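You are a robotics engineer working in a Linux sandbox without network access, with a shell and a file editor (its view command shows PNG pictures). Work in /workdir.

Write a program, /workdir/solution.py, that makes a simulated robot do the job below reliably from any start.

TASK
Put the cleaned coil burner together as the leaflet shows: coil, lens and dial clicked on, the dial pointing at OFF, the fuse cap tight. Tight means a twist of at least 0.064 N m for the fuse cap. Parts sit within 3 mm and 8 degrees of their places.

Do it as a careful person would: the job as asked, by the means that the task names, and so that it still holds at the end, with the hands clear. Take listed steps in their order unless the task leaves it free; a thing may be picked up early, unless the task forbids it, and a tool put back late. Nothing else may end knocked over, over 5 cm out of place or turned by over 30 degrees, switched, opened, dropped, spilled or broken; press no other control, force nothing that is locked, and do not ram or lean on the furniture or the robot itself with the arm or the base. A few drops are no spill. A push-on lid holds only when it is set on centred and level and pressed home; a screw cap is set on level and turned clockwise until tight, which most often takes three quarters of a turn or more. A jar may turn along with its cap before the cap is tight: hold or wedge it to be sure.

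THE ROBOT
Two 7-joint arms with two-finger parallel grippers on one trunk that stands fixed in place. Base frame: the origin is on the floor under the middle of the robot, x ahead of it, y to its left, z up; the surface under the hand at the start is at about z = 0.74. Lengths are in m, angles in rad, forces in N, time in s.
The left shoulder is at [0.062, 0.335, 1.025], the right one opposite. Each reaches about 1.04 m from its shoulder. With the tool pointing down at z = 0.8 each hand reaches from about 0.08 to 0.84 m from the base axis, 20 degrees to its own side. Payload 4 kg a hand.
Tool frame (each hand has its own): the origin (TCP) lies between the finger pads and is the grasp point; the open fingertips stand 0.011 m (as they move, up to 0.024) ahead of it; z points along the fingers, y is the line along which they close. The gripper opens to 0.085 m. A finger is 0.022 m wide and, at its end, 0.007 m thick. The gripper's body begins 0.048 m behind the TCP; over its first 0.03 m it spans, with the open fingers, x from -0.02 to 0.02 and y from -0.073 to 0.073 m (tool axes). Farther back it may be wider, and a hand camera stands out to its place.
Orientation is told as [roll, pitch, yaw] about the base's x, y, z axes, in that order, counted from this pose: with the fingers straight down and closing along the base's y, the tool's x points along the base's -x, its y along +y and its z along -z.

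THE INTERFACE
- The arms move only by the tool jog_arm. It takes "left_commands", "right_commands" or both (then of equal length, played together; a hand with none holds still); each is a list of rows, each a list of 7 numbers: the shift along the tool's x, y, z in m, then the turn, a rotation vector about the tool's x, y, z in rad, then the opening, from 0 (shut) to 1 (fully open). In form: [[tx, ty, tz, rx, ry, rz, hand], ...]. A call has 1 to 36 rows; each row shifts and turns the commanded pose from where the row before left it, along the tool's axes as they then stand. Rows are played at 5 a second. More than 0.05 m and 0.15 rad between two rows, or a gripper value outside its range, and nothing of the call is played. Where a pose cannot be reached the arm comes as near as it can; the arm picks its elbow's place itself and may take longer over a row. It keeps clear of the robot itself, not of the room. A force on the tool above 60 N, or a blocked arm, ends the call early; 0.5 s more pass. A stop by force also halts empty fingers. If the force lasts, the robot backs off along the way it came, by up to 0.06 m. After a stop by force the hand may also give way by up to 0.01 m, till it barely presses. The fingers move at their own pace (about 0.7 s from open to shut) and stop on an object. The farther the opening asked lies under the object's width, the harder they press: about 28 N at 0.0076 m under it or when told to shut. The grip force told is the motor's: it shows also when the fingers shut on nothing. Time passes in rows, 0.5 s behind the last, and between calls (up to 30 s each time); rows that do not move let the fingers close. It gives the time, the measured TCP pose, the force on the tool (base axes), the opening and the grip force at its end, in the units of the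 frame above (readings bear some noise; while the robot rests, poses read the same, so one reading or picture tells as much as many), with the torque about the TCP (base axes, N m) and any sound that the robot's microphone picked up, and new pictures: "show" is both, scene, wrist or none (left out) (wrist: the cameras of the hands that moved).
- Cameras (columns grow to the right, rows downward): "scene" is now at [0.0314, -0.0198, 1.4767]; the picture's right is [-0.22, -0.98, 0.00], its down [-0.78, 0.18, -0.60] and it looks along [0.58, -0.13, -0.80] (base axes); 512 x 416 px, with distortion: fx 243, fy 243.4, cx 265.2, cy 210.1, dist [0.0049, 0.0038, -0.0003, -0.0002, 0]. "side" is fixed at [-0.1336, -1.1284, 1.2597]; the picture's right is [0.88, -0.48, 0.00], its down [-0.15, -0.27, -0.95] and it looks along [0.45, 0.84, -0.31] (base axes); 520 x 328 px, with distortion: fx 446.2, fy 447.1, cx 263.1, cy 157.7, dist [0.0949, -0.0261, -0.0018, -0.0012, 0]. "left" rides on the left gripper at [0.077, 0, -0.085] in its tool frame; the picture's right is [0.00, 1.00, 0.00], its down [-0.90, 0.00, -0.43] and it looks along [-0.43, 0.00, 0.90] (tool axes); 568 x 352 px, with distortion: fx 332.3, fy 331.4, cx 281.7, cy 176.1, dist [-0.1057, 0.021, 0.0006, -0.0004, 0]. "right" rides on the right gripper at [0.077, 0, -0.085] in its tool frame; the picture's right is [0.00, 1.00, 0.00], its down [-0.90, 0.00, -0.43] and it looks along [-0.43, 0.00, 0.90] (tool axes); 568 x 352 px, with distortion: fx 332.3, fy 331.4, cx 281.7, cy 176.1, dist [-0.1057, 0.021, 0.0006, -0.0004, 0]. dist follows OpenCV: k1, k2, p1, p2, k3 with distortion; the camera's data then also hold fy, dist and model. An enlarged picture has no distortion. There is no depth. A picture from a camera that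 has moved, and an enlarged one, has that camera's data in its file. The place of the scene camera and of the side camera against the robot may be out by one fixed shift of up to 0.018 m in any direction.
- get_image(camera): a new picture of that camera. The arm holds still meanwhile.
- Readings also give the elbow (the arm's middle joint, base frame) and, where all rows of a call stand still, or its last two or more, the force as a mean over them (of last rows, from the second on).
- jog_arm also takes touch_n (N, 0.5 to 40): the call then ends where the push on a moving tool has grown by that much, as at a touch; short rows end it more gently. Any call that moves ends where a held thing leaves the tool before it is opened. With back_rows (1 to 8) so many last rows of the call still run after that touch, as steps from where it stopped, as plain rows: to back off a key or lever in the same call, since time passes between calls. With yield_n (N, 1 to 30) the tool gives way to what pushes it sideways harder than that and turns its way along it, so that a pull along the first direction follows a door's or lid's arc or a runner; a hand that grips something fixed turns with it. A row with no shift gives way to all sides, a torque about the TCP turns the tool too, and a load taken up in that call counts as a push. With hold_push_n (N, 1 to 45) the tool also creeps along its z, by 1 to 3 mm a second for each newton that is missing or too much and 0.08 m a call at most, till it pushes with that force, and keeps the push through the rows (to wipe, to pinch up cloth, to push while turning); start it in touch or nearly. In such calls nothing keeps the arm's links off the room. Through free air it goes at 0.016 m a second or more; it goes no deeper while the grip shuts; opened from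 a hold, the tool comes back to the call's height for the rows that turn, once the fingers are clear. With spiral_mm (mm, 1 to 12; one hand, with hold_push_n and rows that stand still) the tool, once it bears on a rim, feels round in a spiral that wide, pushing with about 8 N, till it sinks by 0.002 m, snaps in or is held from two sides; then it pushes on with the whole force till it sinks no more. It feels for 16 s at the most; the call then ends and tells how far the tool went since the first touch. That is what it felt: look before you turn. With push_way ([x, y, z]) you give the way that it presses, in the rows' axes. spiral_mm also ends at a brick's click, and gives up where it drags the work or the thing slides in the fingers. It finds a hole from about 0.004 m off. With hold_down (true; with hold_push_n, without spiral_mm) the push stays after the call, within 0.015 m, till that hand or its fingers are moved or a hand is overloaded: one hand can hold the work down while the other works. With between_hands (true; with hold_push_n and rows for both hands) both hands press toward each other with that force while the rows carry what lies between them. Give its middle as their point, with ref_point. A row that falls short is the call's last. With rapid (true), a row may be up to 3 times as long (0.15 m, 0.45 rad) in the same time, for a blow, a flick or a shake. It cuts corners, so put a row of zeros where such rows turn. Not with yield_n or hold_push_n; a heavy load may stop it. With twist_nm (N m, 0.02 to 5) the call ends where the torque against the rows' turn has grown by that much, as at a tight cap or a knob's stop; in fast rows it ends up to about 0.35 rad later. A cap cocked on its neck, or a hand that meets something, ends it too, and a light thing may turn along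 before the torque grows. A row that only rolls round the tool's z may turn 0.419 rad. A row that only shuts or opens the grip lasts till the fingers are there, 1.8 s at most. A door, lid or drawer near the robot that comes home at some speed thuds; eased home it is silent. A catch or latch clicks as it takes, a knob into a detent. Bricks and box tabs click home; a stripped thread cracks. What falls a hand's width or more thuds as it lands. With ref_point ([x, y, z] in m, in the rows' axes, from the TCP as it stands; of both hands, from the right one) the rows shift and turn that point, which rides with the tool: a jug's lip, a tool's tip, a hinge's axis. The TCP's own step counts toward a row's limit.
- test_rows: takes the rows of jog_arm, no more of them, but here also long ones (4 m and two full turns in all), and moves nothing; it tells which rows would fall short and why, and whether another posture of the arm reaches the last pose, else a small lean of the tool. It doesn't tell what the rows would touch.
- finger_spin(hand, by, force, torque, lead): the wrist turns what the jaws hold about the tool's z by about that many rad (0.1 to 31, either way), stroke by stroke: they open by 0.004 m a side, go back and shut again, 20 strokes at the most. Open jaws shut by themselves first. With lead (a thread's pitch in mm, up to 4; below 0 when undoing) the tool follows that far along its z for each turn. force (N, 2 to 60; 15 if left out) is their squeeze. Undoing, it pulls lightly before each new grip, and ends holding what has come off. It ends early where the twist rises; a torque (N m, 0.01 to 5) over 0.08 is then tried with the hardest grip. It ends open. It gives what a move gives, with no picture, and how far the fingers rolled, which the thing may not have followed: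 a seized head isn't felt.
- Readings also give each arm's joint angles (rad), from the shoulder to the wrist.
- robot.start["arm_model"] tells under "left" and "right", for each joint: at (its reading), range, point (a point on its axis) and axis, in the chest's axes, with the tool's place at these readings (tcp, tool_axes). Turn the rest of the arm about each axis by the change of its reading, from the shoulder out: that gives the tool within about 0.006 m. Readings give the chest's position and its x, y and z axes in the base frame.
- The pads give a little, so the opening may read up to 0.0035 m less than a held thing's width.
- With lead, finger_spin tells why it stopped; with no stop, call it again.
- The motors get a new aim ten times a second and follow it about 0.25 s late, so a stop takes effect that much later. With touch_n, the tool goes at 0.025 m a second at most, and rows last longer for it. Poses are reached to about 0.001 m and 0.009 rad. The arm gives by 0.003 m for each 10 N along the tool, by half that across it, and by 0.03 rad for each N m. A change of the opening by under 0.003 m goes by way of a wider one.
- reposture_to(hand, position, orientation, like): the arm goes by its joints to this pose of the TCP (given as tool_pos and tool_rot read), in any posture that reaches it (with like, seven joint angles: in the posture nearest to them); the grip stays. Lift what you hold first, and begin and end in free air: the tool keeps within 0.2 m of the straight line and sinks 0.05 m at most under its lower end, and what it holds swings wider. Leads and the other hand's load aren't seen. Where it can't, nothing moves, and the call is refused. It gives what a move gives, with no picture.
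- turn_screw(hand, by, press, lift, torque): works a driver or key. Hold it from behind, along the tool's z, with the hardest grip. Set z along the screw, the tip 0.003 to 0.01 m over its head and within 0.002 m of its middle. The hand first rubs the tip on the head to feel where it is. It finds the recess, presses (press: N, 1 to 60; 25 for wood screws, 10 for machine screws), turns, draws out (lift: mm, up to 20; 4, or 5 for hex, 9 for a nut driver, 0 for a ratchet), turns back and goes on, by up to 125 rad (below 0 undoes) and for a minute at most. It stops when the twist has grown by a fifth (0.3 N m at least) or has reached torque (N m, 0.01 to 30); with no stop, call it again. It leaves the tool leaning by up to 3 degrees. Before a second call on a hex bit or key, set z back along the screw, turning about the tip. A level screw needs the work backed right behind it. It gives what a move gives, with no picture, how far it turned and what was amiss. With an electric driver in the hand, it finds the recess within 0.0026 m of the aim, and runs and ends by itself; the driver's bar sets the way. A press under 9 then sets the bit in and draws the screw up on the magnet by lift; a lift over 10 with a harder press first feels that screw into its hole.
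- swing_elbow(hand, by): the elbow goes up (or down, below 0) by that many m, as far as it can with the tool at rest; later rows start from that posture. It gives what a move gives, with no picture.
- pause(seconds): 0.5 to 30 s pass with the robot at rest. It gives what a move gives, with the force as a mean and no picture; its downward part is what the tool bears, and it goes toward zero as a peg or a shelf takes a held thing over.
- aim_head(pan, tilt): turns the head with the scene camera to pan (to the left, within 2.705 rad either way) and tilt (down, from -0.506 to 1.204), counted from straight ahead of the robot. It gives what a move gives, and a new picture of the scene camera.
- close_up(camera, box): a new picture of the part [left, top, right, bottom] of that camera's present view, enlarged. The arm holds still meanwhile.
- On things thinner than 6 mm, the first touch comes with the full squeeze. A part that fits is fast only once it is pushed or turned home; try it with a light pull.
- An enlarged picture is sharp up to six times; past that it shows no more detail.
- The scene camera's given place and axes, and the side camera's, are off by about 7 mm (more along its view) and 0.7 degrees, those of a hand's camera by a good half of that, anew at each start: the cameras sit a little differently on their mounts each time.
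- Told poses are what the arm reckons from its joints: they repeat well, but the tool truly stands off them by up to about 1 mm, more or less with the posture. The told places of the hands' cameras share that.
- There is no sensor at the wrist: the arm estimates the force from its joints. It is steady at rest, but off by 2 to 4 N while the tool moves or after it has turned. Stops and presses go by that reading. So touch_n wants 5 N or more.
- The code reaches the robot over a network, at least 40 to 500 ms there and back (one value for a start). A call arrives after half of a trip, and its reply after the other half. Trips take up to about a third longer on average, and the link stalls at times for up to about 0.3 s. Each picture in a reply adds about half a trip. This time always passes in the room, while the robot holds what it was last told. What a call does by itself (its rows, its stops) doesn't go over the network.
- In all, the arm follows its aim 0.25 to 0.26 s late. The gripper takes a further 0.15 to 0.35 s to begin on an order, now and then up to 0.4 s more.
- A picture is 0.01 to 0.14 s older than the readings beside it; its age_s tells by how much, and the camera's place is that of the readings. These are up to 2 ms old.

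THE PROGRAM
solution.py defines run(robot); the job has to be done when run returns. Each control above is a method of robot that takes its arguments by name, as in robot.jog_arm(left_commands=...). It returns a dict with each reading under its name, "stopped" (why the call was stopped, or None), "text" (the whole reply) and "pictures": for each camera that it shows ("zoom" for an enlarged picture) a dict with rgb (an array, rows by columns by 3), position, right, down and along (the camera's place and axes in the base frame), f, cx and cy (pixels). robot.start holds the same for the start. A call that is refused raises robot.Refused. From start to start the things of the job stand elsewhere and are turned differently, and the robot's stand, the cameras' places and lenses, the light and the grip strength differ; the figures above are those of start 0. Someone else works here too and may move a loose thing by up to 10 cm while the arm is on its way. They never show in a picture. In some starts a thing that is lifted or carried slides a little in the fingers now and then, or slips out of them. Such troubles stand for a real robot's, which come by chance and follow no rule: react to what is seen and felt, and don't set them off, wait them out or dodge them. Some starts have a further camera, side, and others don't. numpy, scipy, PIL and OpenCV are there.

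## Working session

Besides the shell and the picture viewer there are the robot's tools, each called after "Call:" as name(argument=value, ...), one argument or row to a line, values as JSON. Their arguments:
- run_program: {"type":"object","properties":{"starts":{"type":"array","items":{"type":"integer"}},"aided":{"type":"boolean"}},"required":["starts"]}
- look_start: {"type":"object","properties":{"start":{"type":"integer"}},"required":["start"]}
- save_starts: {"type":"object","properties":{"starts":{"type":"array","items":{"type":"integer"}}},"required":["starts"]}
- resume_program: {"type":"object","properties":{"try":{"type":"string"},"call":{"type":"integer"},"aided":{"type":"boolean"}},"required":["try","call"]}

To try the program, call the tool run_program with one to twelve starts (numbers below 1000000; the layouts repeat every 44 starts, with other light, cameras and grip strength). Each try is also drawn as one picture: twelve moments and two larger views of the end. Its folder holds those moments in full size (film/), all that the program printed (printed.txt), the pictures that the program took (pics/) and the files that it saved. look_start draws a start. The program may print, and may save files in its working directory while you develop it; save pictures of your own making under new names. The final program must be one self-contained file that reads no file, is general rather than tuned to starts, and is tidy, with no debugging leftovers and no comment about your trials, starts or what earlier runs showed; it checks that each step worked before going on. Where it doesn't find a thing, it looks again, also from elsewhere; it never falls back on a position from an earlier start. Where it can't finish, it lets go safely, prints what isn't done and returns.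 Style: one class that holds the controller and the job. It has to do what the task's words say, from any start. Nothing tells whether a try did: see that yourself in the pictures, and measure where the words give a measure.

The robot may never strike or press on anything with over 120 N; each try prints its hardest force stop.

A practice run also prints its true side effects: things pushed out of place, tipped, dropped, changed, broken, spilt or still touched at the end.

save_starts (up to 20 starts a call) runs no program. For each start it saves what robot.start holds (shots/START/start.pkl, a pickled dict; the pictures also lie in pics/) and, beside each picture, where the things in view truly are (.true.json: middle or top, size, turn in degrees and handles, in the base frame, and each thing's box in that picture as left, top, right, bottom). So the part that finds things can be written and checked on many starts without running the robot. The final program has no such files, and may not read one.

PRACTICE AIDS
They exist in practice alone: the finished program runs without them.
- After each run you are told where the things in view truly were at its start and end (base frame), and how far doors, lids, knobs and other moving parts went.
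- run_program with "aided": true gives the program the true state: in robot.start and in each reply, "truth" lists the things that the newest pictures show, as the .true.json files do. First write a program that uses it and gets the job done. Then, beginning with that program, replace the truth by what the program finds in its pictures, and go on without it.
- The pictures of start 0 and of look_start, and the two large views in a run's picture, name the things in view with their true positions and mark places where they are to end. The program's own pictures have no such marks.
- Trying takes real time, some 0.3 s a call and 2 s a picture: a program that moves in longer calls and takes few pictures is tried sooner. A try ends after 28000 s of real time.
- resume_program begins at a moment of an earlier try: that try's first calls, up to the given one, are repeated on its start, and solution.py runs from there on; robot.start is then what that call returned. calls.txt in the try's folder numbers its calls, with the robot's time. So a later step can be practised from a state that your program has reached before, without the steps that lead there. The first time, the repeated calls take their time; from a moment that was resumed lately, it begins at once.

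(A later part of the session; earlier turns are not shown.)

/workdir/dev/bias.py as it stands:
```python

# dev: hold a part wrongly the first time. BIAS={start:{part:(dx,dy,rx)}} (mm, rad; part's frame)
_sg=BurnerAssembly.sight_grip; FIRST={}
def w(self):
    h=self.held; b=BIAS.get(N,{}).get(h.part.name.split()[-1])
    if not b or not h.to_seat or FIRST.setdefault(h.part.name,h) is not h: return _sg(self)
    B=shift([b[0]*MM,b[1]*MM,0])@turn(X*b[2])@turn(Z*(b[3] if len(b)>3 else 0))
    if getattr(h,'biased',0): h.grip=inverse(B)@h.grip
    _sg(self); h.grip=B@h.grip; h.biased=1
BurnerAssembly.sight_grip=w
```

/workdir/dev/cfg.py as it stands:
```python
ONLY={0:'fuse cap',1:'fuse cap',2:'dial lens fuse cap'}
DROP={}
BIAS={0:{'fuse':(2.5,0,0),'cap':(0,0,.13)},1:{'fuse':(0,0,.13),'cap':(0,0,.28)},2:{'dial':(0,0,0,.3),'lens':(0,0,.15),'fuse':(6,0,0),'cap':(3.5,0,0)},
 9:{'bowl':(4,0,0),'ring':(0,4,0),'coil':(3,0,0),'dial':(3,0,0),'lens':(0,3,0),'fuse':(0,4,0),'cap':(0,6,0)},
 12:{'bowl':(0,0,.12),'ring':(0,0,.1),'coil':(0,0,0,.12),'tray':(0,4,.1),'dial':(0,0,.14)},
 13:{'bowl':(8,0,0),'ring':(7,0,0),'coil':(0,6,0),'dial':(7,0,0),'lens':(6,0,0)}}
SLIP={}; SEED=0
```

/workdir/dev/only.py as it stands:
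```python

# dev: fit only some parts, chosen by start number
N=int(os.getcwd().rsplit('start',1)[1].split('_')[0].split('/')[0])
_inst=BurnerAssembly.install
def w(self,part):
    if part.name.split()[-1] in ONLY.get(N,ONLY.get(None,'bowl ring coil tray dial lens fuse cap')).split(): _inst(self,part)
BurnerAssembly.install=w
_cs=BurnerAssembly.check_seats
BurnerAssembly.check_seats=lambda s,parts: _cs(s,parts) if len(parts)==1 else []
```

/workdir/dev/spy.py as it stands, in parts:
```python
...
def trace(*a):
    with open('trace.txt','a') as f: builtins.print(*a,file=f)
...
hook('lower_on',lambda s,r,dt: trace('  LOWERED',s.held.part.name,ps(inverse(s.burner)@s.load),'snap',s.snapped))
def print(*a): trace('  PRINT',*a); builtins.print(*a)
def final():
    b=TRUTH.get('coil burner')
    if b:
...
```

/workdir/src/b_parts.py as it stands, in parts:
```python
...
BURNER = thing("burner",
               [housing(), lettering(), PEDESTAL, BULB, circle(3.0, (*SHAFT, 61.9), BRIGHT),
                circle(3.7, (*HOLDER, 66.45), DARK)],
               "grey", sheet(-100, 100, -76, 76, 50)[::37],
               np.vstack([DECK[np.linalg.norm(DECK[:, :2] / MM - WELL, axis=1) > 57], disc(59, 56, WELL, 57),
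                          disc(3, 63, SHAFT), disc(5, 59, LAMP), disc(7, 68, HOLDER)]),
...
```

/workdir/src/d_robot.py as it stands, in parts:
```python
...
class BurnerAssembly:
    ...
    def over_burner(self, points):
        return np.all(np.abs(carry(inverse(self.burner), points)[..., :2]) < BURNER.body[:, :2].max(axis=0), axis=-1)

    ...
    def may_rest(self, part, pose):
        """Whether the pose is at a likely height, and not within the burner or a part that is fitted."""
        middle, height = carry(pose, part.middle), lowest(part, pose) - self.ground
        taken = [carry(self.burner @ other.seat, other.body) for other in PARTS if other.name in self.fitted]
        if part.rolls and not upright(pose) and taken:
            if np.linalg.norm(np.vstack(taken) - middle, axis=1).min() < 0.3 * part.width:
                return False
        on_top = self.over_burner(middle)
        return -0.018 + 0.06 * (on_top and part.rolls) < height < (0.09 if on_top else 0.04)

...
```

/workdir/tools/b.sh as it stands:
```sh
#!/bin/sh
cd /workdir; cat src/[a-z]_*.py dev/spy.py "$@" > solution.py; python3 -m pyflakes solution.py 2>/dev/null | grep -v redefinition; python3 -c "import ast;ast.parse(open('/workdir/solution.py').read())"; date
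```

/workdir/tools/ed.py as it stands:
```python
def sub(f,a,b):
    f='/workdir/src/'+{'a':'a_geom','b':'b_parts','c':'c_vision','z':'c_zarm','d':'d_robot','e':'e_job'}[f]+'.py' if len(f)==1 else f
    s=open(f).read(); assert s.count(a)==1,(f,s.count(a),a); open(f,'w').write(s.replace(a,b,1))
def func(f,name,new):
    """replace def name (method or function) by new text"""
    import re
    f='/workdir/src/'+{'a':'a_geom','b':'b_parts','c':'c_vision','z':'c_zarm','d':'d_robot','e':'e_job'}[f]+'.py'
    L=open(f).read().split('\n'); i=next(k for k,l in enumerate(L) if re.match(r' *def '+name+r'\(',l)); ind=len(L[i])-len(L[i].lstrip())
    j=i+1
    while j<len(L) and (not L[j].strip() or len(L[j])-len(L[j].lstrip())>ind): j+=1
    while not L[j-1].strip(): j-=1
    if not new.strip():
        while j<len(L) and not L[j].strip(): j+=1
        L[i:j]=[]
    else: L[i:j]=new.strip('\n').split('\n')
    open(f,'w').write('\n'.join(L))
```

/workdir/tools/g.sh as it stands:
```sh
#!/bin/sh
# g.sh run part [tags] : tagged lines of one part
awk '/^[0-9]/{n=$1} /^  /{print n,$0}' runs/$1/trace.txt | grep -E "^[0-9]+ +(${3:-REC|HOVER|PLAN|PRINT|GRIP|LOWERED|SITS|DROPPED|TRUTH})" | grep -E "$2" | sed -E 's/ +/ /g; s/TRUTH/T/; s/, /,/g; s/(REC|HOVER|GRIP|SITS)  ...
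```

```bash
cd /workdir && python3 - <<'E'
exec(open('tools/ed.py').read())
sub('d',"        on_top = self.over_burner(middle)\n","        on_top = part is not BURNER and self.over_burner(middle)\n")
sub('/workdir/dev/spy.py',"def print(*a): trace('  PRINT',*a); builtins.print(*a)","def print(*a):\n    trace('  PRINT',*a); builtins.print(*a)\n    if sys.exc_info()[0] in (KeyError,IndexError): trace('  CRASH',traceback.format_exc())")
E
tools/b.sh dev/cfg.py dev/only.py dev/bias.py
```

```text
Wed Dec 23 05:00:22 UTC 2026
```

Call:
run_program(
  starts=[0],
  aided=true,
)

```text
start 0: the program ran to its end; ended at 271 s after 90 calls; force stops 0; side effects: none; picture: runs/018_start0/film.png
truly, at the start (base frame, m): drip bowl middle [0.347, 0.138, 0.759], turned 119.0 degrees; trim ring middle [0.521, 0.104, 0.755], turned -90.0 degrees; crumb tray middle [0.372, -0.36, 0.762], turned -6.0 degrees; heating coil middle [0.554, -0.272, 0.76], turned -54.0 degrees; heat dial middle [0.333, -0.096, 0.76], turned -35.0 degrees; lamp lens middle [0.347, 0.022, 0.757], turned -14.0 degrees; fuse cap middle [0.364, -0.192, 0.763], turned -70.0 degrees; sesame tin middle [0.556, -0.46, 0.759], turned -82.0 degrees; starch packet middle [0.471, -0.503, 0.758], turned -85.0 degrees; ginger tin middle [0.561, -0.54, 0.76], turned -102.0 degrees; mirin flask middle [0.391, -0.505, 0.756], turned -94.0 degrees; coil burner middle [0.502, -0.096, 0.784], turned -90.0 degrees; tamari flask middle [0.316, -0.505, 0.756], turned -87.0 degrees; bamboo board middle [0.451, -0.096, 0.752], turned -90.0 degrees; brown carton left top flap middle [0.496, -0.675, 0.748], turned to 0.0 degrees (shut 90.0, open 0.0); white cruet middle [0.666, 0.119, 0.778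], turned -50.0 degrees
truly, at the end (base frame, m): drip bowl middle [0.347, 0.138, 0.759], turned 119.0 degrees; trim ring middle [0.521, 0.104, 0.755], turned -90.0 degrees; crumb tray middle [0.372, -0.36, 0.762], turned -6.0 degrees; heating coil middle [0.554, -0.272, 0.76], turned -54.0 degrees; heat dial middle [0.333, -0.096, 0.76], turned -35.0 degrees; lamp lens middle [0.347, 0.022, 0.757], turned -14.0 degrees; fuse cap middle [0.424, -0.149, 0.823], turned -68.0 degrees; dinner tray middle [0.394, 0.384, 0.749], turned -90.0 degrees; mirin flask middle [0.391, -0.505, 0.756], turned -94.0 degrees; tamari flask middle [0.316, -0.505, 0.756], turned -87.0 degrees; starch packet middle [0.471, -0.503, 0.758], turned -85.0 degrees; sesame tin middle [0.556, -0.46, 0.759], turned -82.0 degrees; blue napkin middle [0.594, 0.354, 0.761], its own corners [[0.541, 0.468, 0.741], [0.585, 0.364, 0.741], [0.635, 0.258, 0.741], [0.639, 0.41, 0.742]], 21% lying open; ginger tin middle [0.561, -0.54, 0.76], turned -102.0 degrees; coil burner middle [0.501, -0.096, 0.784], turned -90.0 degrees; brown carton left bottom flap middle [0.336, -0.675, 0.748], turned to 0.0 degrees (shut 90.0, open 0.0)
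truly, parts that move: brown carton left top flap turns from 90 (shut) to 0 (open) degrees: 0 at the start, 0 to 0 on the way, 0 at the end; brown carton left wall turns from 90 (shut) to 0 (open) degrees: 2 at the start, 2 to 2 on the way, 2 at the end; brown carton left bottom flap turns from 90 (shut) to 0 (open) degrees: 0 at the start, 0 to 0 on the way, 0 at the end
Not fitted: drip bowl, trim ring, heating coil, crumb tray, heat dial, lamp lens.
```

Call:
run_program(
  starts=[1,2,9,12,13],
  aided=true,
)

```text
start 1: the program ran to its end; ended at 331 s after 134 calls; force stops 0; side effects: none; picture: runs/019_start1/film.png
truly, at the start (base frame, m): drip bowl middle [0.356, 0.204, 0.759], turned -90.0 degrees; trim ring middle [0.536, 0.232, 0.755], turned 11.0 degrees; fuse middle [0.331, -0.131, 0.766], turned -90.0 degrees; crumb tray middle [0.336, -0.248, 0.762], turned -50.0 degrees; heating coil middle [0.567, -0.162, 0.76], turned 174.0 degrees; heat dial middle [0.348, -0.009, 0.76], turned 5.0 degrees; lamp lens middle [0.351, 0.056, 0.757], turned -95.0 degrees; fuse cap middle [0.263, -0.05, 0.753], turned -164.0 degrees; sesame tin middle [0.556, -0.36, 0.759], turned -82.0 degrees; starch packet middle [0.471, -0.403, 0.758], turned -85.0 degrees; mirin flask middle [0.391, -0.405, 0.756], turned -94.0 degrees; ginger tin middle [0.561, -0.44, 0.76], turned -102.0 degrees; coil burner middle [0.502, 0.004, 0.784], turned -90.0 degrees; tamari flask middle [0.316, -0.405, 0.756], turned -87.0 degrees; bamboo board middle [0.451, 0.004, 0.752], turned -90.0 degrees; white cruet middle [0.666, 0.219, 0.778], turned -50.0 degrees
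truly, at the end (base frame, m): drip bowl middle [0.356, 0.204, 0.759], turned -90.0 degrees; trim ring middle [0.536, 0.232, 0.755], turned 11.0 degrees; fuse middle [0.424, -0.054, 0.816], turned -82.0 degrees; crumb tray middle [0.336, -0.248, 0.762], turned -50.0 degrees; heating coil middle [0.567, -0.162, 0.76], turned 174.0 degrees; heat dial middle [0.348, -0.009, 0.76], turned 5.0 degrees; lamp lens middle [0.351, 0.056, 0.757], turned -95.0 degrees; fuse cap middle [0.423, -0.054, 0.823], turned 169.0 degrees; mirin flask middle [0.391, -0.405, 0.756], turned -94.0 degrees; tamari flask middle [0.316, -0.405, 0.756], turned -87.0 degrees; starch packet middle [0.471, -0.403, 0.758], turned -85.0 degrees; dinner tray middle [0.394, 0.484, 0.749], turned -90.0 degrees; sesame tin middle [0.556, -0.36, 0.759], turned -82.0 degrees; ginger tin middle [0.561, -0.44, 0.76], turned -102.0 degrees; brown carton left bottom flap middle [0.336, -0.575, 0.748], turned to 0.0 degrees (shut 90.0, open 0.0); brown carton left wall middle [0.416, -0.575, 0.748], turned to 2.0 degrees (shut 90.0, open 0.0)
truly, parts that move: brown carton left bottom flap turns from 90 (shut) to 0 (open) degrees: 0 at the start, 0 to 0 on the way, 0 at the end; brown carton left wall turns from 90 (shut) to 0 (open) degrees: 2 at the start, 2 to 2 on the way, 2 at the end
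The fuse cap: the burner is not where it was.
Not fitted: drip bowl, trim ring, heating coil, crumb tray, heat dial, lamp lens.

start 2: the program ran to its end; ended at 472 s after 235 calls; force stops 0; side effects: none; picture: runs/019_start2/film.png
truly, at the start (base frame, m): drip bowl middle [0.28, 0.126, 0.759], turned -22.0 degrees; trim ring middle [0.471, 0.154, 0.755], turned -90.0 degrees; fuse middle [0.281, -0.181, 0.766], turned -90.0 degrees; crumb tray middle [0.295, -0.287, 0.762], turned -146.0 degrees; heating coil middle [0.476, -0.214, 0.76], turned -16.0 degrees; heat dial middle [0.269, -0.031, 0.76], turned 65.0 degrees; lamp lens middle [0.239, 0.015, 0.757], turned 144.0 degrees; fuse cap middle [0.263, -0.142, 0.763], turned -48.0 degrees; sesame tin middle [0.506, -0.41, 0.759], turned -82.0 degrees; starch packet middle [0.421, -0.453, 0.758], turned -85.0 degrees; mirin flask middle [0.341, -0.455, 0.756], turned -94.0 degrees; ginger tin middle [0.511, -0.49, 0.76], turned -102.0 degrees; coil burner middle [0.452, -0.046, 0.784], turned -90.0 degrees; tamari flask middle [0.266, -0.455, 0.756], turned -87.0 degrees; white cruet middle [0.616, 0.169, 0.778], turned -50.0 degrees; green teacup middle [0.624, 0.089, 0.773], turned -90.0 degrees
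truly, at the end (base frame, m): drip bowl middle [0.28, 0.126, 0.759], turned -22.0 degrees; trim ring middle [0.471, 0.154, 0.755], turned -90.0 degrees; fuse middle [0.373, -0.102, 0.816], turned -89.0 degrees; crumb tray middle [0.295, -0.287, 0.762], turned -146.0 degrees; heating coil middle [0.476, -0.214, 0.76], turned -16.0 degrees; heat dial middle [0.373, -0.048, 0.811], turned -91.0 degrees; lamp lens middle [0.373, 0.006, 0.808], turned 124.0 degrees; fuse cap middle [0.373, -0.102, 0.823], turned -48.0 degrees; mirin flask middle [0.341, -0.455, 0.756], turned -94.0 degrees; starch packet middle [0.421, -0.453, 0.758], turned -85.0 degrees; dinner tray middle [0.344, 0.434, 0.749], turned -90.0 degrees; tamari flask middle [0.266, -0.455, 0.756], turned -87.0 degrees; sesame tin middle [0.506, -0.41, 0.759], turned -82.0 degrees; blue napkin middle [0.544, 0.404, 0.761], its own corners [[0.491, 0.518, 0.741], [0.535, 0.414, 0.741], [0.585, 0.308, 0.741], [0.589, 0.46, 0.742]], 21% lying open; ginger tin middle [0.511, -0.49, 0.76], turned -102.0 degrees; brown carton left wall middle [0.366, -0.625, 0.748], turned to 2.0 degrees (shut 90.0, open 0.0)
truly, parts that move: brown carton left wall turns from 90 (shut) to 0 (open) degrees: 2 at the start, 2 to 2 on the way, 2 at the end
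The heat dial: it is not seen on its seat.
The fuse: it is not seen on its seat.
Not fitted: drip bowl, trim ring, heating coil, crumb tray.

start 9: the program ran to its end; ended at 703 s after 395 calls; force stops 0; side effects: none; picture: runs/019_start9/film.png
truly, at the start (base frame, m): drip bowl middle [0.356, 0.204, 0.759], turned -90.0 degrees; trim ring middle [0.521, 0.204, 0.755], turned -90.0 degrees; fuse middle [0.331, -0.131, 0.766], turned -90.0 degrees; crumb tray middle [0.387, -0.216, 0.762], turned -90.0 degrees; heating coil middle [0.534, -0.218, 0.76], turned -83.0 degrees; heat dial middle [0.301, 0.031, 0.76], turned -117.0 degrees; lamp lens middle [0.407, 0.12, 0.757], turned -93.0 degrees; fuse cap middle [0.365, -0.016, 0.763], turned -167.0 degrees; sesame tin middle [0.556, -0.36, 0.759], turned -82.0 degrees; coil burner middle [0.502, 0.004, 0.784], turned -90.0 degrees; starch packet middle [0.471, -0.403, 0.758], turned -85.0 degrees; bamboo board middle [0.451, 0.004, 0.752], turned -90.0 degrees; mirin flask middle [0.391, -0.405, 0.756], turned -94.0 degrees; ginger tin middle [0.561, -0.44, 0.76], turned -102.0 degrees; burner leaflet middle [0.824, -0.087, 0.873], turned -91.0 degrees; tamari flask middle [0.316, -0.405, 0.756], turned -87.0 degrees
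truly, at the end (base frame, m): drip bowl middle [0.528, 0.005, 0.787], turned -112.0 degrees; trim ring middle [0.527, 0.004, 0.805], turned -112.0 degrees; fuse middle [0.426, -0.05, 0.816], turned -67.0 degrees; crumb tray middle [0.527, -0.029, 0.773], turned -90.0 degrees; heating coil middle [0.524, 0.003, 0.808], turned -90.0 degrees; heat dial middle [0.425, 0.004, 0.811], turned -93.0 degrees; lamp lens middle [0.425, 0.058, 0.808], turned -96.0 degrees; fuse cap middle [0.425, -0.05, 0.823], turned -162.0 degrees; mirin flask middle [0.391, -0.405, 0.756], turned -94.0 degrees; tamari flask middle [0.316, -0.405, 0.756], turned -87.0 degrees; starch packet middle [0.471, -0.403, 0.758], turned -85.0 degrees; dinner tray middle [0.394, 0.484, 0.749], turned -90.0 degrees; sesame tin middle [0.556, -0.36, 0.759], turned -82.0 degrees; ginger tin middle [0.561, -0.44, 0.76], turned -102.0 degrees; brown carton left bottom flap middle [0.336, -0.575, 0.748], turned to 0.0 degrees (shut 90.0, open 0.0); brown carton left wall middle [0.416, -0.575, 0.748], turned to 2.0 degrees (shut 90.0, open 0.0)
truly, parts that move: brown carton left bottom flap turns from 90 (shut) to 0 (open) degrees: 0 at the start, 0 to 0 on the way, 0 at the end; brown carton left wall turns from 90 (shut) to 0 (open) degrees: 2 at the start, 2 to 2 on the way, 2 at the end
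The trim ring: it is not seen on its seat.
The fuse cap: it would not go down onto its seat.
The burner is assembled.

start 12: the program ran to its end; ended at 497 s after 290 calls; force stops 0; side effects: none; picture: runs/019_start12/film.png
truly, at the start (base frame, m): drip bowl middle [0.371, 0.345, 0.759], turned 68.0 degrees; trim ring middle [0.571, 0.304, 0.755], turned -90.0 degrees; fuse middle [0.381, -0.031, 0.766], turned -90.0 degrees; crumb tray middle [0.387, -0.127, 0.762], turned 129.0 degrees; heating coil middle [0.617, -0.15, 0.76], turned -98.0 degrees; heat dial middle [0.372, 0.083, 0.76], turned -7.0 degrees; lamp lens middle [0.442, 0.218, 0.757], turned 63.0 degrees; fuse cap middle [0.352, 0.035, 0.763], turned 28.0 degrees; coil burner middle [0.552, 0.104, 0.784], turned -90.0 degrees; bamboo board middle [0.501, 0.104, 0.752], turned -90.0 degrees; tamari flask middle [0.366, -0.305, 0.756], turned -87.0 degrees; mirin flask middle [0.441, -0.305, 0.756], turned -94.0 degrees
truly, at the end (base frame, m): drip bowl middle [0.577, 0.104, 0.787], turned 46.0 degrees; trim ring middle [0.577, 0.104, 0.805], turned -113.0 degrees; fuse middle [0.475, 0.05, 0.816], turned -68.0 degrees; crumb tray middle [0.576, 0.071, 0.773], turned -90.0 degrees; heating coil middle [0.574, 0.103, 0.808], turned -84.0 degrees; heat dial middle [0.475, 0.104, 0.811], turned -88.0 degrees; lamp lens middle [0.475, 0.158, 0.808], turned 64.0 degrees; fuse cap middle [0.475, 0.05, 0.823], turned 52.0 degrees; tamari flask middle [0.366, -0.305, 0.756], turned -87.0 degrees; mirin flask middle [0.441, -0.305, 0.756], turned -94.0 degrees; brown carton left bottom flap middle [0.386, -0.475, 0.748], turned to 0.0 degrees (shut 90.0, open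 0.0); brown carton left wall middle [0.466, -0.475, 0.748], turned to 2.0 degrees (shut 90.0, open 0.0); brown carton front bottom flap middle [0.382, -0.505, 0.742], turned to 0.0 degrees (shut 90.0, open 0.0); starch packet middle [0.521, -0.303, 0.758], turned -85.0 degrees; brown carton middle [0.466, -0.505, 0.742], turned -90.0 degrees; dinner tray middle [0.444, 0.584, 0.749], turned -90.0 degrees
truly, parts that move: brown carton left bottom flap turns from 90 (shut) to 0 (open) degrees: 0 at the start, 0 to 0 on the way, 0 at the end; brown carton front bottom flap turns from 90 (shut) to 0 (open) degrees: 0 at the start, 0 to 0 on the way, 0 at the end; brown carton left wall turns from 90 (shut) to 0 (open) degrees: 2 at the start, 2 to 2 on the way, 2 at the end
The burner is assembled.

start 13: the program ran to its end; ended at 736 s after 435 calls; force stops 0; side effects: none; picture: runs/019_start13/film.png
truly, at the start (base frame, m): drip bowl middle [0.262, 0.166, 0.759], turned -33.0 degrees; trim ring middle [0.471, 0.154, 0.755], turned -90.0 degrees; fuse middle [0.281, -0.181, 0.766], turned -90.0 degrees; crumb tray middle [0.279, -0.273, 0.762], turned 15.0 degrees; heating coil middle [0.506, -0.274, 0.76], turned -96.0 degrees; heat dial middle [0.246, -0.055, 0.76], turned -138.0 degrees; lamp lens middle [0.304, 0.039, 0.757], turned -5.0 degrees; fuse cap middle [0.24, -0.141, 0.763], turned -57.0 degrees; green teacup middle [0.624, 0.089, 0.773], turned -90.0 degrees; white cruet middle [0.616, 0.169, 0.778], turned -50.0 degrees; coil burner middle [0.452, -0.046, 0.784], turned -90.0 degrees; yellow shaker middle [0.611, 0.239, 0.766], turned -90.0 degrees; bamboo board middle [0.401, -0.046, 0.752], turned -90.0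 degrees; sesame tin middle [0.506, -0.41, 0.759], turned -82.0 degrees; starch packet middle [0.421, -0.453, 0.758], turned -85.0 degrees; burner leaflet middle [0.771, -0.118, 0.873], turned -92.0 degrees
truly, at the end (base frame, m): drip bowl middle [0.476, -0.044, 0.787], turned -35.0 degrees; trim ring middle [0.476, -0.044, 0.805], turned -155.0 degrees; fuse middle [0.375, -0.097, 0.816], turned -89.0 degrees; crumb tray middle [0.476, -0.076, 0.773], turned -90.0 degrees; heating coil middle [0.474, -0.044, 0.808], turned -90.0 degrees; heat dial middle [0.375, -0.043, 0.811], turned -95.0 degrees; lamp lens middle [0.375, 0.011, 0.808], turned 2.0 degrees; fuse cap middle [0.375, -0.097, 0.823], turned -77.0 degrees; mirin flask middle [0.341, -0.455, 0.756], turned -94.0 degrees; starch packet middle [0.421, -0.453, 0.758], turned -85.0 degrees; dinner tray middle [0.344, 0.434, 0.749], turned -90.0 degrees; tamari flask middle [0.266, -0.455, 0.756], turned -87.0 degrees; sesame tin middle [0.506, -0.41, 0.759], turned -82.0 degrees; blue napkin middle [0.544, 0.404, 0.761], its own corners [[0.491, 0.518, 0.741], [0.535, 0.414, 0.741], [0.585, 0.308, 0.741], [0.589, 0.46, 0.742]], 21% lying open; ginger tin middle [0.511, -0.49, 0.76], turned -102.0 degrees; brown carton left wall middle [0.366, -0.625, 0.748], turned to 2.0 degrees (shut 90.0, open 0.0)
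truly, parts that move: brown carton left wall turns from 90 (shut) to 0 (open) degrees: 2 at the start, 2 to 2 on the way, 2 at the end; brown carton left top flap turns from 90 (shut) to 0 (open) degrees: 0 at the start, 0 to 0 on the way, 0 at the end
The trim ring: it is not seen on its seat.
The trim ring: it is not seen on its seat.
The lamp lens: it is not seen on its seat.
The burner is assembled.
```

```bash
cd /workdir; for r in 018_start0 019_start1 019_start2; do echo == $r; tools/g.sh $r '.' 'PRINT|GRIP|LOWERED|SITS|BURN|FINAL|CRASH' ; grep -h finger_spin runs/$r/calls.txt | cut -c1-200; grep "screw_down" runs/$r/trace.txt | grep -i "roll\|torque" | sed -E 's/.*\{/{/' | cut -c1-330; done
```

```text
== 018_start0
41 GRIP fuse 0.95/0.96 [0.2,0.1,0.2,-1.9,18.1,0.6] err(-0.3 0.8 0.6 t0)
45 BURN 45 0.98 err(-0.2 0.7 0.3 t0 h-0)
46 GRIP fuse 0.97/0.97 [-0.1,0.0,-0.1,-1.1,-5.8,0.2] err(-0.3 0.2 -0.2 t1)
48 LOWERED fuse [-77.1 -53.0 49.9 h-90.3 t0.2] snap False
52 BURN 52 0.83 err(-0.4 1.1 0.3 t0 h-0)
53 SITS fuse True 0.97 [0.2 -0.5 0.9 h0.0 t0.2] seat err(-0.6 1.3 0.3 t0)
65 GRIP fuse cap 0.72/0.75 [0.1,-0.1,-0.5,-0.1,2.6,-0.1] err(-0.4 0.0 0.5 t0)
69 BURN 69 0.94 err(-0.2 0.5 0.2 t0 h-0)
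70 GRIP fuse cap 0.72/0.73 [0.1,0.0,-0.1,0.2,0.5,-0.1] err(-0.6 0.4 0.8 t7)
73 LOWERED fuse cap [-76.5 -54.2 64.2 h-112.7 t0.5] snap False
77 BURN 77 0.96 err(0.3 0.5 0.4 t0 h-1)
85 BURN 85 0.85 err(-0.4 0.9 0.3 t0 h-1)
86 SITS fuse cap True 0.95 [0.1 -0.3 0.3 h0.1 t0.4] seat err(-0.8 0.5 -0.2 t0)
90 PRINT Not fitted: bowl,trim ring,heating coil,crumb tray,heat dial,lamp lens.
90 FINAL bowl(178.0 -234.0 28.5 t0) ring(4.0 -200.0 50.5 t0) coil(-31.3 173.8 47.8 t0 h-36) tray(153.0 231.0 11.2 t0 h-84) dial(91.0 0.0 50.6 t0 h-55)
79 183.8 s finger_spin
80 217.1 s finger_spin
81 254.6 s finger_spin
{'by': 7.0, 'force': 15, 'torque': 0.12, 'lead': 1.25} ['fingers rolled: 6.999', 'strokes: 3']
{'by': 7.0, 'force': 15, 'torque': 0.12, 'lead': 1.25} ['fingers rolled: 6.999', 'strokes: 3']
{'by': 7.0, 'force': 15, 'torque': 0.12, 'lead': 1.25} ['fingers rolled: 4.8', 'strokes: 4', 'stopped: the twist at the wrist rose to the torque asked for']
== 019_start1
64 GRIP fuse 0.87/0.88 [-0.1,0.1,0.1,1.9,7.6,-0.4] err(0.4 -0.2 -0.7 t0)
68 BURN 68 0.85 err(-0.0 -0.4 -0.7 t0 h-0)
69 GRIP fuse 0.80/0.81 [0.0,0.0,0.1,0.2,2.8,-0.2] err(0.5 -0.3 -0.5 t8)
73 LOWERED fuse [-75.8 -54.1 50.0 h-67.3 t0.5] snap False
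77 BURN 77 0.77 err(0.0 -0.4 -0.8 t0 h-0)
78 SITS fuse True 0.97 [0.5 0.0 0.7 h0.0 t0.6] seat err(-0.0 -0.2 -0.8 t0)
91 GRIP fuse cap 0.83/0.83 [0.2,-0.1,-0.9,0.0,0.8,-0.3] err(1.2 -0.7 -0.3 t0)
95 BURN 95 0.82 err(0.1 -0.4 -0.6 t0 h-0)
96 GRIP fuse cap 0.74/0.76 [0.2,-0.0,-0.3,0.3,-0.0,-1.6] err(0.2 -1.3 0.5 t16)
100 BURN 100 0.82 err(0.2 -0.6 -0.8 t0 h-0)
101 GRIP fuse cap 0.72/0.75 [0.1,-0.0,-0.1,0.3,-0.4,-1.7] err(0.2 -0.7 0.1 t16)
105 LOWERED fuse cap [-79.6 -56.5 64.6 h-26.4 t1.0] snap False
109 BURN 109 0.25 err(0.3 1.7 0.1 t0 h-1)
109 PRINT The fuse cap: the burner is not where it was.
119 BURN 119 0.89 err(0.0 -0.9 -0.5 t0 h0)
129 BURN 129 0.80 err(-0.3 -0.9 -0.8 t0 h-1)
130 SITS fuse cap True 0.92 [0.2 -0.1 1.0 h0.1 t0.2] seat err(0.2 -0.4 -1.3 t0)
134 PRINT Not fitted: bowl,trim ring,heating coil,crumb tray,heat dial,lamp lens.
134 FINAL bowl(168.0 -202.6 28.5 t0) ring(-12.0 -230.6 50.5 t0) coil(-45.2 161.2 47.8 t0 h97) tray(188.6 216.4 11.2 t0 h-39) dial(75.0 8.7 50.6 t0 h-9
122 243.1 s finger_spin
123 275.9 s finger_spin
125 315.1 s finger_spin
{'by': 7.0, 'force': 15, 'torque': 0.12, 'lead': 1.25} ['fingers rolled: 6.999', 'strokes: 3']
{'by': 7.0, 'force': 15, 'torque': 0.12, 'lead': 1.25} ['fingers rolled: 6.999', 'strokes: 3']
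{'by': 7.0, 'force': 15, 'torque': 0.12, 'lead': 1.25} ['fingers rolled: 4.625', 'strokes: 4', 'stopped: the twist at the wrist rose to the torque asked for']
== 019_start2
40 GRIP dial 0.83/0.83 [0.1,-0.0,-1.4,-0.2,-2.9,8.6] err(0.0 -0.2 0.4 t0 h-0)
44 BURN 44 0.88 err(0.2 0.5 0.1 t0 h-0)
45 GRIP dial 0.84/0.85 [0.2,-0.0,-0.3,-0.1,-1.3,0.5] err(0.3 -0.2 0.6 t0 h0)
46 LOWERED dial [-77.1 -0.2 51.2 h0.2 t0.1] snap True
50 BURN 50 0.80 err(0.0 0.2 -0.1 t0 h-0)
51 SITS dial False 0.94 [0.3 0.1 0.7 h17.4 t0.3] seat err(0.0 0.2 -0.5 t0 h-17)
53 BURN 53 0.69 err(0.4 0.6 -0.1 t0 h-0)
54 SITS dial False 0.95 [0.5 -0.3 0.9 h16.9 t0.3] seat err(0.4 0.6 -0.4 t0 h-17)
54 PRINT The dial: it is not seen on its seat.
61 BURN 61 0.82 err(0.2 0.2 -0.3 t0 h-0)
62 SITS dial False 0.93 [0.4 0.0 0.6 h17.5 t0.5] seat err(0.2 0.2 -0.7 t0 h-17)
64 BURN 64 0.69 err(0.5 0.8 -0.2 t0 h0)
65 SITS dial False 0.94 [0.4 -0.3 0.9 h17.0 t0.3] seat err(0.5 0.8 -0.5 t0 h-17)
77 GRIP dial 0.87/0.87 [-0.0,-0.2,0.4,-0.2,9.2,-21.5] err(0.4 0.3 0.6 t3 h1)
80 BURN 80 0.99 err(-0.6 0.5 -0.0 t0 h-0)
81 GRIP dial 0.85/0.88 [-0.1,-0.1,0.1,-0.2,3.6,-4.0] err(0.1 0.6 0.9 t4 h1)
85 LOWERED dial [-76.5 -0.1 51.4 h-0.5 t0.3] snap True
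89 BURN 89 0.81 err(-0.6 0.2 -0.1 t0 h-0)
90 SITS dial True 0.95 [0.3 0.1 0.5 h-1.2 t0.2] seat err(-0.6 0.3 -0.5 t0 h1)
103 GRIP lens 0.63/0.67 [0.1,0.1,-0.2,0.0,0.6,0.0] err(0.3 -0.5 -0.3 t0)
107 BURN 107 0.85 err(-0.4 0.2 -0.3 t0 h-0)
108 GRIP lens 0.66/0.66 [0.0,0.0,-0.2,-0.1,0.5,0.0] err(0.1 -0.1 -0.1 t8)
110 LOWERED lens [-76.0 55.2 48.4 h-67.6 t0.3] snap True
114 BURN 114 0.84 err(-0.6 -0.0 0.0 t0 h-0)
115 SITS lens True 1.00 [0.3 -0.1 0.2 h0.0 t0.3] seat err(-0.4 0.2 -0.7 t0)
127 GRIP fuse 0.94/0.94 [0.1,0.0,0.1,0.9,9.8,-0.4] err(-0.2 -0.3 -0.6 t0)
131 BURN 131 0.96 err(-0.5 0.4 0.1 t0 h-0)
132 GRIP fuse 0.94/0.94 [0.2,-0.0,0.1,0.4,8.3,-0.3] err(0.4 0.3 -0.1 t0)
136 BURN 136 0.96 err(-0.4 -0.0 -0.0 t0 h-0)
137 GRIP fuse 0.88/0.88 [-0.0,-0.0,0.0,1.4,1.6,-0.8] err(0.1 -0.6 -0.3 t2)
140 LOWERED fuse [-77.5 -58.8 49.2 h-67.5 t0.7] snap False
144 BURN 144 0.89 err(-0.4 0.1 -0.3 t0 h-0)
145 SITS fuse False 0.39 [-0.9 -0.1 6.2 h-0.0 t1.3] seat err(-1.5 10.3 -0.3 t0)
147 BURN 147 0.82 err(-0.0 0.6 -0.2 t0 h-0)
148 SITS fuse False 0.39 [0.2 -0.4 -1.0 h0.0 t0.4] seat err(-1.1 10.7 -0.2 t0)
148 PRINT The fuse: it is not seen on its seat.
155 BURN 155 0.91 err(-0.5 0.2 -0.4 t0 h-0)
156 SITS fuse False 0.34 [0.5 -0.1 7.5 h0.0 t0.5] seat err(-1.6 10.4 -0.4 t0)
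158 BURN 158 0.83 err(0.1 0.8 -0.2 t0 h-0)
159 SITS fuse False 0.36 [0.2 -0.6 -1.1 h0.0 t0.4] seat err(-0.9 10.9 -0.2 t0)
178 GRIP fuse 0.79/0.80 [0.1,0.0,0.3,-1.0,4.6,0.1] err(-0.1 0.9 1.5 t1)
181 BURN 181 0.95 err(-0.5 0.4 0.1 t0 h-0)
182 GRIP fuse 0.76/0.79 [-0.1,0.0,0.1,-1.5,0.8,0.2] err(0.1 0.8 1.0 t1)
185 LOWERED fuse [-76.9 -54.0 50.7 h-157.4 t0.2] snap False
189 BURN 189 0.84 err(-0.6 0.3 -0.1 t0 h-0)
190 SITS fuse True 0.96 [-0.3 -0.3 0.6 h0.0 t0.2] seat err(0.3 0.5 -0.1 t0)
203 GRIP fuse cap 0.70/0.70 [0.3,0.1,-0.3,-0.3,2.7,0.0] err(-0.1 -0.9 -0.1 t0)
207 BURN 207 0.95 err(-0.4 0.2 0.2 t0 h-0)
208 GRIP fuse cap 0.69/0.73 [0.1,0.0,-0.2,-0.1,1.4,0.0] err(-0.2 -0.8 0.8 t0)
212 BURN 212 0.95 err(-0.3 0.1 0.1 t0 h-0)
213 GRIP fuse cap 0.70/0.72 [0.1,-0.0,-0.1,-0.2,0.5,0.0] err(0.5 -0.8 0.4 t1)
217 LOWERED fuse cap [-77.3 -51.9 62.9 h-67.6 t0.3] snap False
221 BURN 221 0.95 err(-0.0 -0.1 0.2 t0 h0)
230 BURN 230 0.89 err(0.1 -0.4 0.1 t0 h0)
231 SITS fuse cap True 0.95 [0.1 -0.3 0.2 h0.1 t0.4] seat err(0.5 0.1 -0.5 t0)
235 PRINT Not fitted: bowl,trim ring,heating coil,crumb tray.
235 FINAL bowl(194.0 -173.0 28.5 t0) ring(3.0 -201.0 50.5 t0) coil(-4.3 164.8 47.8 t0 h-74) tray(179.0 207.0 11.2 t0 h56) dial(0.0 1.0 -0.4 t0 h1) len
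224 387.7 s finger_spin
225 420.0 s finger_spin
226 457.9 s finger_spin
{'by': 7.0, 'force': 15, 'torque': 0.12, 'lead': 1.25} ['fingers rolled: 6.999', 'strokes: 3']
{'by': 7.0, 'force': 15, 'torque': 0.12, 'lead': 1.25} ['fingers rolled: 6.999', 'strokes: 3']
{'by': 7.0, 'force': 15, 'torque': 0.12, 'lead': 1.25} ['fingers rolled: 4.346', 'strokes: 4', 'stopped: the twist at the wrist rose to the torque asked for']
```

```bash
cd /workdir && for r in 019_start9 019_start12 019_start13; do echo == $r; W=260 tools/g.sh $r '.' 'PRINT|LOWERED|SITS|PUSH|FINAL|CRASH' | sed 's/seat err/e/' ; done
```

```text
== 019_start9
60 LOWERED bowl [23.0 -2.5 28.2 h44.9 t0.4] snap False
65 SITS bowl True 0.92 [1.1 0.1 0.8 h-0.0 t0.2] e(-1.1 -0.2 0.1 t0)
83 LOWERED ring [23.6 0.3 51.1 h-112.0 t0.3] snap False
88 SITS ring False 0.63 [0.6 -2.3 7.1 h-0.0 t2.0] e(-3.2 1.7 -3.8 t3)
91 SITS ring False 0.99 [3.0 -1.9 3.4 h0.0 t2.2] e(-2.8 2.4 -3.5 t3)
91 PRINT The ring: it is not seen on its seat.
99 SITS ring False 0.63 [0.7 -2.4 7.1 h-0.0 t2.0] e(-3.0 1.9 -4.1 t3)
102 SITS ring False 1.00 [2.9 -1.8 3.5 h0.0 t2.2] e(-2.5 2.3 -3.9 t3)
116 LOWERED ring [25.5 -0.7 52.0 h44.8 t0.0] snap False
121 SITS ring True 0.87 [0.8 -0.3 -0.2 h-0.0 t0.2] e(-1.0 -0.0 -0.3 t0)
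161 LOWERED coil [21.0 0.3 48.4 h0.1 t0.4] snap True
166 SITS coil True 0.85 [0.0 0.1 0.2 h-0.3 t0.3] e(0.0 -1.4 -0.3 t0 h0)
192 PUSH 15 ok True slid [0. 0.07 0. ] 0.49 off 4.0 [23.5 -193.0 13.7 h0.1 t0.1] err(-0.2 -0.2 -0.5 t0 h0)
195 PUSH 13 ok True slid [0.14 0.42 0. ] 0.49 off 4.1 [23.7 -180.0 14.1 h0.1 t0.1] err(-0.0 -0.2 -0.1 t0 h0)
198 PUSH 25 ok True slid [-0.04 0.19 0. ] 0.53 off 4.1 [23.5 -154.5 14.2 h0.1 t0.1] err(-0.2 -0.7 -0.0 t0 h0)
201 PUSH 35 ok True slid [-0.01 0.34 0. ] 0.55 off 4.1 [23.6 -120.2 13.9 h0.1 t0.1] err(-0.1 -0.4 -0.3 t0 h0)
204 PUSH 32 ok True slid [-0.07 0.37 0. ] 0.53 off 4.1 [24.3 -90.0 14.1 h0.1 t0.1] err(-0.4 -0.2 -0.1 t0 h0)
209 SITS tray True 1.00 [0.4 -0.2 0.4 h-0.2 t0.5] e(-0.8 -0.3 0.3 t0 h0)
240 LOWERED dial [-79.2 -0.2 49.8 h0.6 t1.1] snap True
245 SITS dial True 0.94 [0.3 0.1 0.8 h-3.0 t0.4] e(0.5 -0.1 -0.3 t0 h3)
270 LOWERED lens [-74.3 53.4 49.9 h67.0 t0.6] snap True
275 SITS lens True 1.00 [-0.2 -0.3 1.6 h-0.0 t0.1] e(-0.2 0.3 -1.3 t0)
305 LOWERED fuse [-80.4 -55.3 49.0 h-67.3 t0.8] snap False
310 SITS fuse True 0.97 [0.2 -0.1 0.3 h-0.0 t0.4] e(0.5 -0.8 0.0 t0)
343 LOWERED fuse cap [-81.2 -54.2 68.7 h-22.3 t1.0] snap False
343 PRINT The fuse cap: it would not go down onto its seat.
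373 LOWERED fuse cap [-76.8 -53.9 63.8 h180.0 t0.3] snap False
391 SITS fuse cap True 0.93 [0.2 0.0 0.8 h0.1 t0.1] e(0.6 -0.3 -0.6 t0)
395 PRINT The burner is assembled.
395 FINAL bowl(-2.0 -1.0 0.5 t0) ring(-1.0 0.0 0.5 t0) coil(-0.3 -1.2 -0.2 t0 h0) tray(-1.0 0.0 0.2 t0 h0) dial(0.0 0.0 -0.4 t0 h3) lens(0.0 -0.0 -0.8 t0) fuse(-1.0 0.0 0.0 t0) cap(0.1 0.0 -0.5 t0) elbow 0.33
== 019_start12
59 LOWERED bowl [24.0 -0.6 28.0 h90.0 t1.1] snap False
64 SITS bowl True 0.86 [1.2 -0.2 0.2 h-0.0 t0.3] e(0.3 -0.6 1.1 t0)
84 LOWERED ring [24.6 0.7 46.9 h67.9 t0.5] snap False
89 SITS ring True 0.90 [0.9 0.2 -0.2 h0.0 t0.3] e(0.2 -0.9 1.0 t0)
121 LOWERED coil [24.0 0.4 47.4 h-0.4 t0.1] snap True
126 SITS coil False 0.91 [0.2 0.1 0.1 h6.2 t0.3] e(-0.0 -1.6 -0.9 t0 h-6)
129 SITS coil True 0.85 [-0.1 -0.1 0.2 h5.8 t0.6] e(0.2 -1.2 -1.1 t0 h-6)
158 PUSH 15 ok True slid [-0.15 -0.03 -0. ] 0.61 off 1.9 [23.1 -193.1 14.0 h0.0 t0.1] err(0.7 -0.2 -0.9 t0 h0)
161 PUSH 13 ok True slid [-0.19 -0.03 -0. ] 0.60 off 1.9 [23.4 -179.8 14.3 h0.0 t0.1] err(-0.0 -0.9 -0.6 t0 h0)
164 PUSH 25 ok True slid [-0.21 -0.04 -0. ] 0.60 off 1.9 [23.3 -155.1 14.5 h0.0 t0.1] err(-0.1 -0.2 -0.4 t0 h0)
167 PUSH 35 ok True slid [-0.18 -0.03 -0. ] 0.60 off 1.9 [23.4 -120.0 14.0 h0.0 t0.1] err(-0.1 -1.1 -0.9 t0 h0)
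170 PUSH 32 ok True slid [-0.25 0.06 0. ] 0.60 off 1.9 [23.8 -90.3 13.3 h0.0 t0.3] err(0.3 -0.3 -0.8 t0 h0)
175 SITS tray True 1.00 [-0.1 -0.3 -0.0 h-0.1 t0.3] e(0.1 -0.4 -0.3 t0 h-0)
201 LOWERED dial [-76.9 0.8 50.4 h-0.0 t0.9] snap True
206 SITS dial True 0.98 [0.1 -0.2 1.1 h1.2 t0.3] e(1.2 -0.5 -0.2 t0 h-2)
224 LOWERED lens [-77.6 54.4 50.5 h90.0 t0.0] snap True
229 SITS lens True 1.00 [-0.1 -0.2 1.1 h-0.1 t0.1] e(1.5 -0.5 -0.4 t0)
249 LOWERED fuse [-76.7 -53.9 49.5 h67.4 t0.1] snap False
254 SITS fuse True 0.90 [0.0 -0.1 0.1 h-0.0 t0.2] e(1.1 -0.7 0.5 t0)
273 LOWERED fuse cap [-77.2 -53.6 63.0 h67.8 t0.2] snap False
286 SITS fuse cap True 0.98 [-0.1 0.3 0.9 h0.2 t0.2] e(1.3 -0.9 0.1 t0)
290 PRINT The burner is assembled.
290 FINAL bowl(-1.0 0.0 0.5 t0) ring(-1.0 0.0 0.5 t0) coil(-0.3 -1.2 -0.2 t0 h-6) tray(0.0 0.0 0.2 t0 h0) dial(0.0 0.0 -0.4 t0 h-2) lens(0.0 0.0 -0.8 t0) fuse(0.0 -0.0 0.0 t0) cap(0.1 -0.0 -0.5 t0) elbow 0.26
== 019_start13
61 LOWERED bowl [22.0 -5.7 27.2 h66.9 t1.2] snap False
66 SITS bowl True 0.87 [0.3 -0.7 0.1 h-0.0 t0.1] e(-0.1 0.2 0.5 t0)
85 LOWERED ring [23.1 -0.5 51.6 h44.6 t0.6] snap False
90 SITS ring False 0.64 [-0.4 0.4 8.9 h-0.0 t2.7] e(-2.9 -4.7 -3.4 t3)
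93 SITS ring False 0.54 [2.9 2.2 6.6 h-0.0 t1.7] e(-3.4 -4.5 -3.7 t3)
93 PRINT The ring: it is not seen on its seat.
101 SITS ring False 0.64 [-0.3 0.5 8.9 h-0.0 t2.7] e(-3.0 -4.7 -3.3 t3)
104 SITS ring False 0.98 [3.1 4.1 3.4 h-0.0 t2.6] e(-3.6 -4.6 -3.6 t3)
132 LOWERED ring [11.8 3.8 52.6 h92.5 t2.0] snap False
137 SITS ring False 0.31 [0.8 0.5 5.1 h-0.0 t0.6] e(11.6 -3.7 -4.3 t3)
140 SITS ring False 0.25 [0.2 0.2 4.8 h-0.0 t0.7] e(10.9 -3.7 -4.5 t3)
140 PRINT The ring: it is not seen on its seat.
148 SITS ring False 0.33 [0.8 -0.0 -0.1 h-0.0 t0.7] e(11.4 -3.8 -4.5 t3)
151 SITS ring False 0.22 [0.1 0.1 4.9 h-0.0 t0.6] e(11.1 -3.8 -4.6 t3)
169 LOWERED ring [23.8 -0.3 53.1 h-90.0 t0.2] snap False
174 SITS ring True 0.91 [0.5 -0.4 -0.3 h0.0 t0.2] e(-0.6 0.3 0.5 t0)
209 LOWERED coil [24.0 -6.3 47.8 h-0.2 t0.1] snap True
214 SITS coil True 0.87 [0.2 0.0 0.4 h-0.2 t0.1] e(-0.1 -1.2 -0.6 t0 h0)
257 PUSH 15 ok True slid [ 2.58 2.17 -0. ] 0.27 off 2.5 [25.0 -192.9 14.1 h0.2 t0.0] err(-0.1 0.1 -0.3 t0 h-0)
260 PUSH 13 ok True slid [3.74 2.34 0. ] 0.25 off 2.5 [24.9 -180.2 14.4 h0.2 t0.1] err(-0.3 -0.2 -0.0 t0 h-0)
263 PUSH 25 ok True slid [ 2.77 2.25 -0. ] 0.29 off 2.5 [25.0 -155.1 14.4 h0.2 t0.0] err(-0.3 -0.1 -0.0 t0 h-0)
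266 PUSH 35 ok True slid [-0.12 1.93 -0. ] 0.48 off 2.5 [24.7 -120.0 13.8 h0.2 t0.0] err(0.1 0.0 -0.6 t0 h-0)
269 PUSH 31 ok True slid [-0.28 1.58 -0. ] 0.50 off 2.4 [24.2 -90.4 13.6 h0.1 t0.2] err(-0.5 -0.3 -1.1 t0 h1)
274 SITS tray True 1.00 [0.0 -0.3 -0.2 h0.0 t0.4] e(-0.3 0.7 0.0 t0 h0)
304 LOWERED dial [-83.1 -0.3 50.1 h-0.0 t2.6] snap True
309 SITS dial True 0.94 [0.4 0.2 1.3 h-4.6 t0.2] e(0.2 0.5 -0.7 t0 h4)
331 LOWERED lens [-76.6 54.9 44.5 h-45.2 t0.3] snap False
336 SITS lens False 0.16 [0.3 0.5 3.4 h-0.0 t0.4] e(-4.3 3.4 -4.0 t36)
339 SITS lens False 0.34 [-0.1 -0.7 2.6 h0.0 t0.2] e(-3.5 3.8 -3.8 t36)
339 PRINT The lens: it is not seen on its seat.
347 SITS lens False 0.19 [0.1 0.8 3.4 h-0.0 t0.7] e(-4.2 3.4 -3.9 t36)
350 SITS lens False 0.32 [-0.6 -0.6 1.2 h0.0 t0.2] e(-3.5 3.9 -4.3 t36)
369 LOWERED lens [-76.8 53.6 51.4 h135.0 t0.0] snap True
374 SITS lens True 1.00 [0.0 -0.1 0.4 h0.0 t0.4] e(-0.0 -0.2 -0.9 t0)
393 LOWERED fuse [-77.0 -54.0 50.0 h-67.5 t0.2] snap False
398 SITS fuse True 0.96 [-0.3 -0.2 0.9 h0.1 t0.3] e(0.4 0.8 -0.4 t0)
416 LOWERED fuse cap [-77.0 -54.5 63.2 h-90.2 t0.1] snap False
431 SITS fuse cap True 0.94 [0.2 -0.2 0.7 h-0.1 t0.3] e(-0.2 -0.0 -1.0 t0)
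435 PRINT The burner is assembled.
435 FINAL bowl(0.0 1.0 0.5 t0) ring(0.0 1.0 0.5 t0) coil(-0.3 -1.2 -0.2 t0 h0) tray(0.0 -0.0 0.2 t0 h0) dial(0.0 0.0 -0.4 t0 h5) lens(0.0 0.0 -0.8 t0) fuse(0.0 0.0 0.0 t0) cap(0.1 0.0 -0.5 t0) elbow 0.38
```

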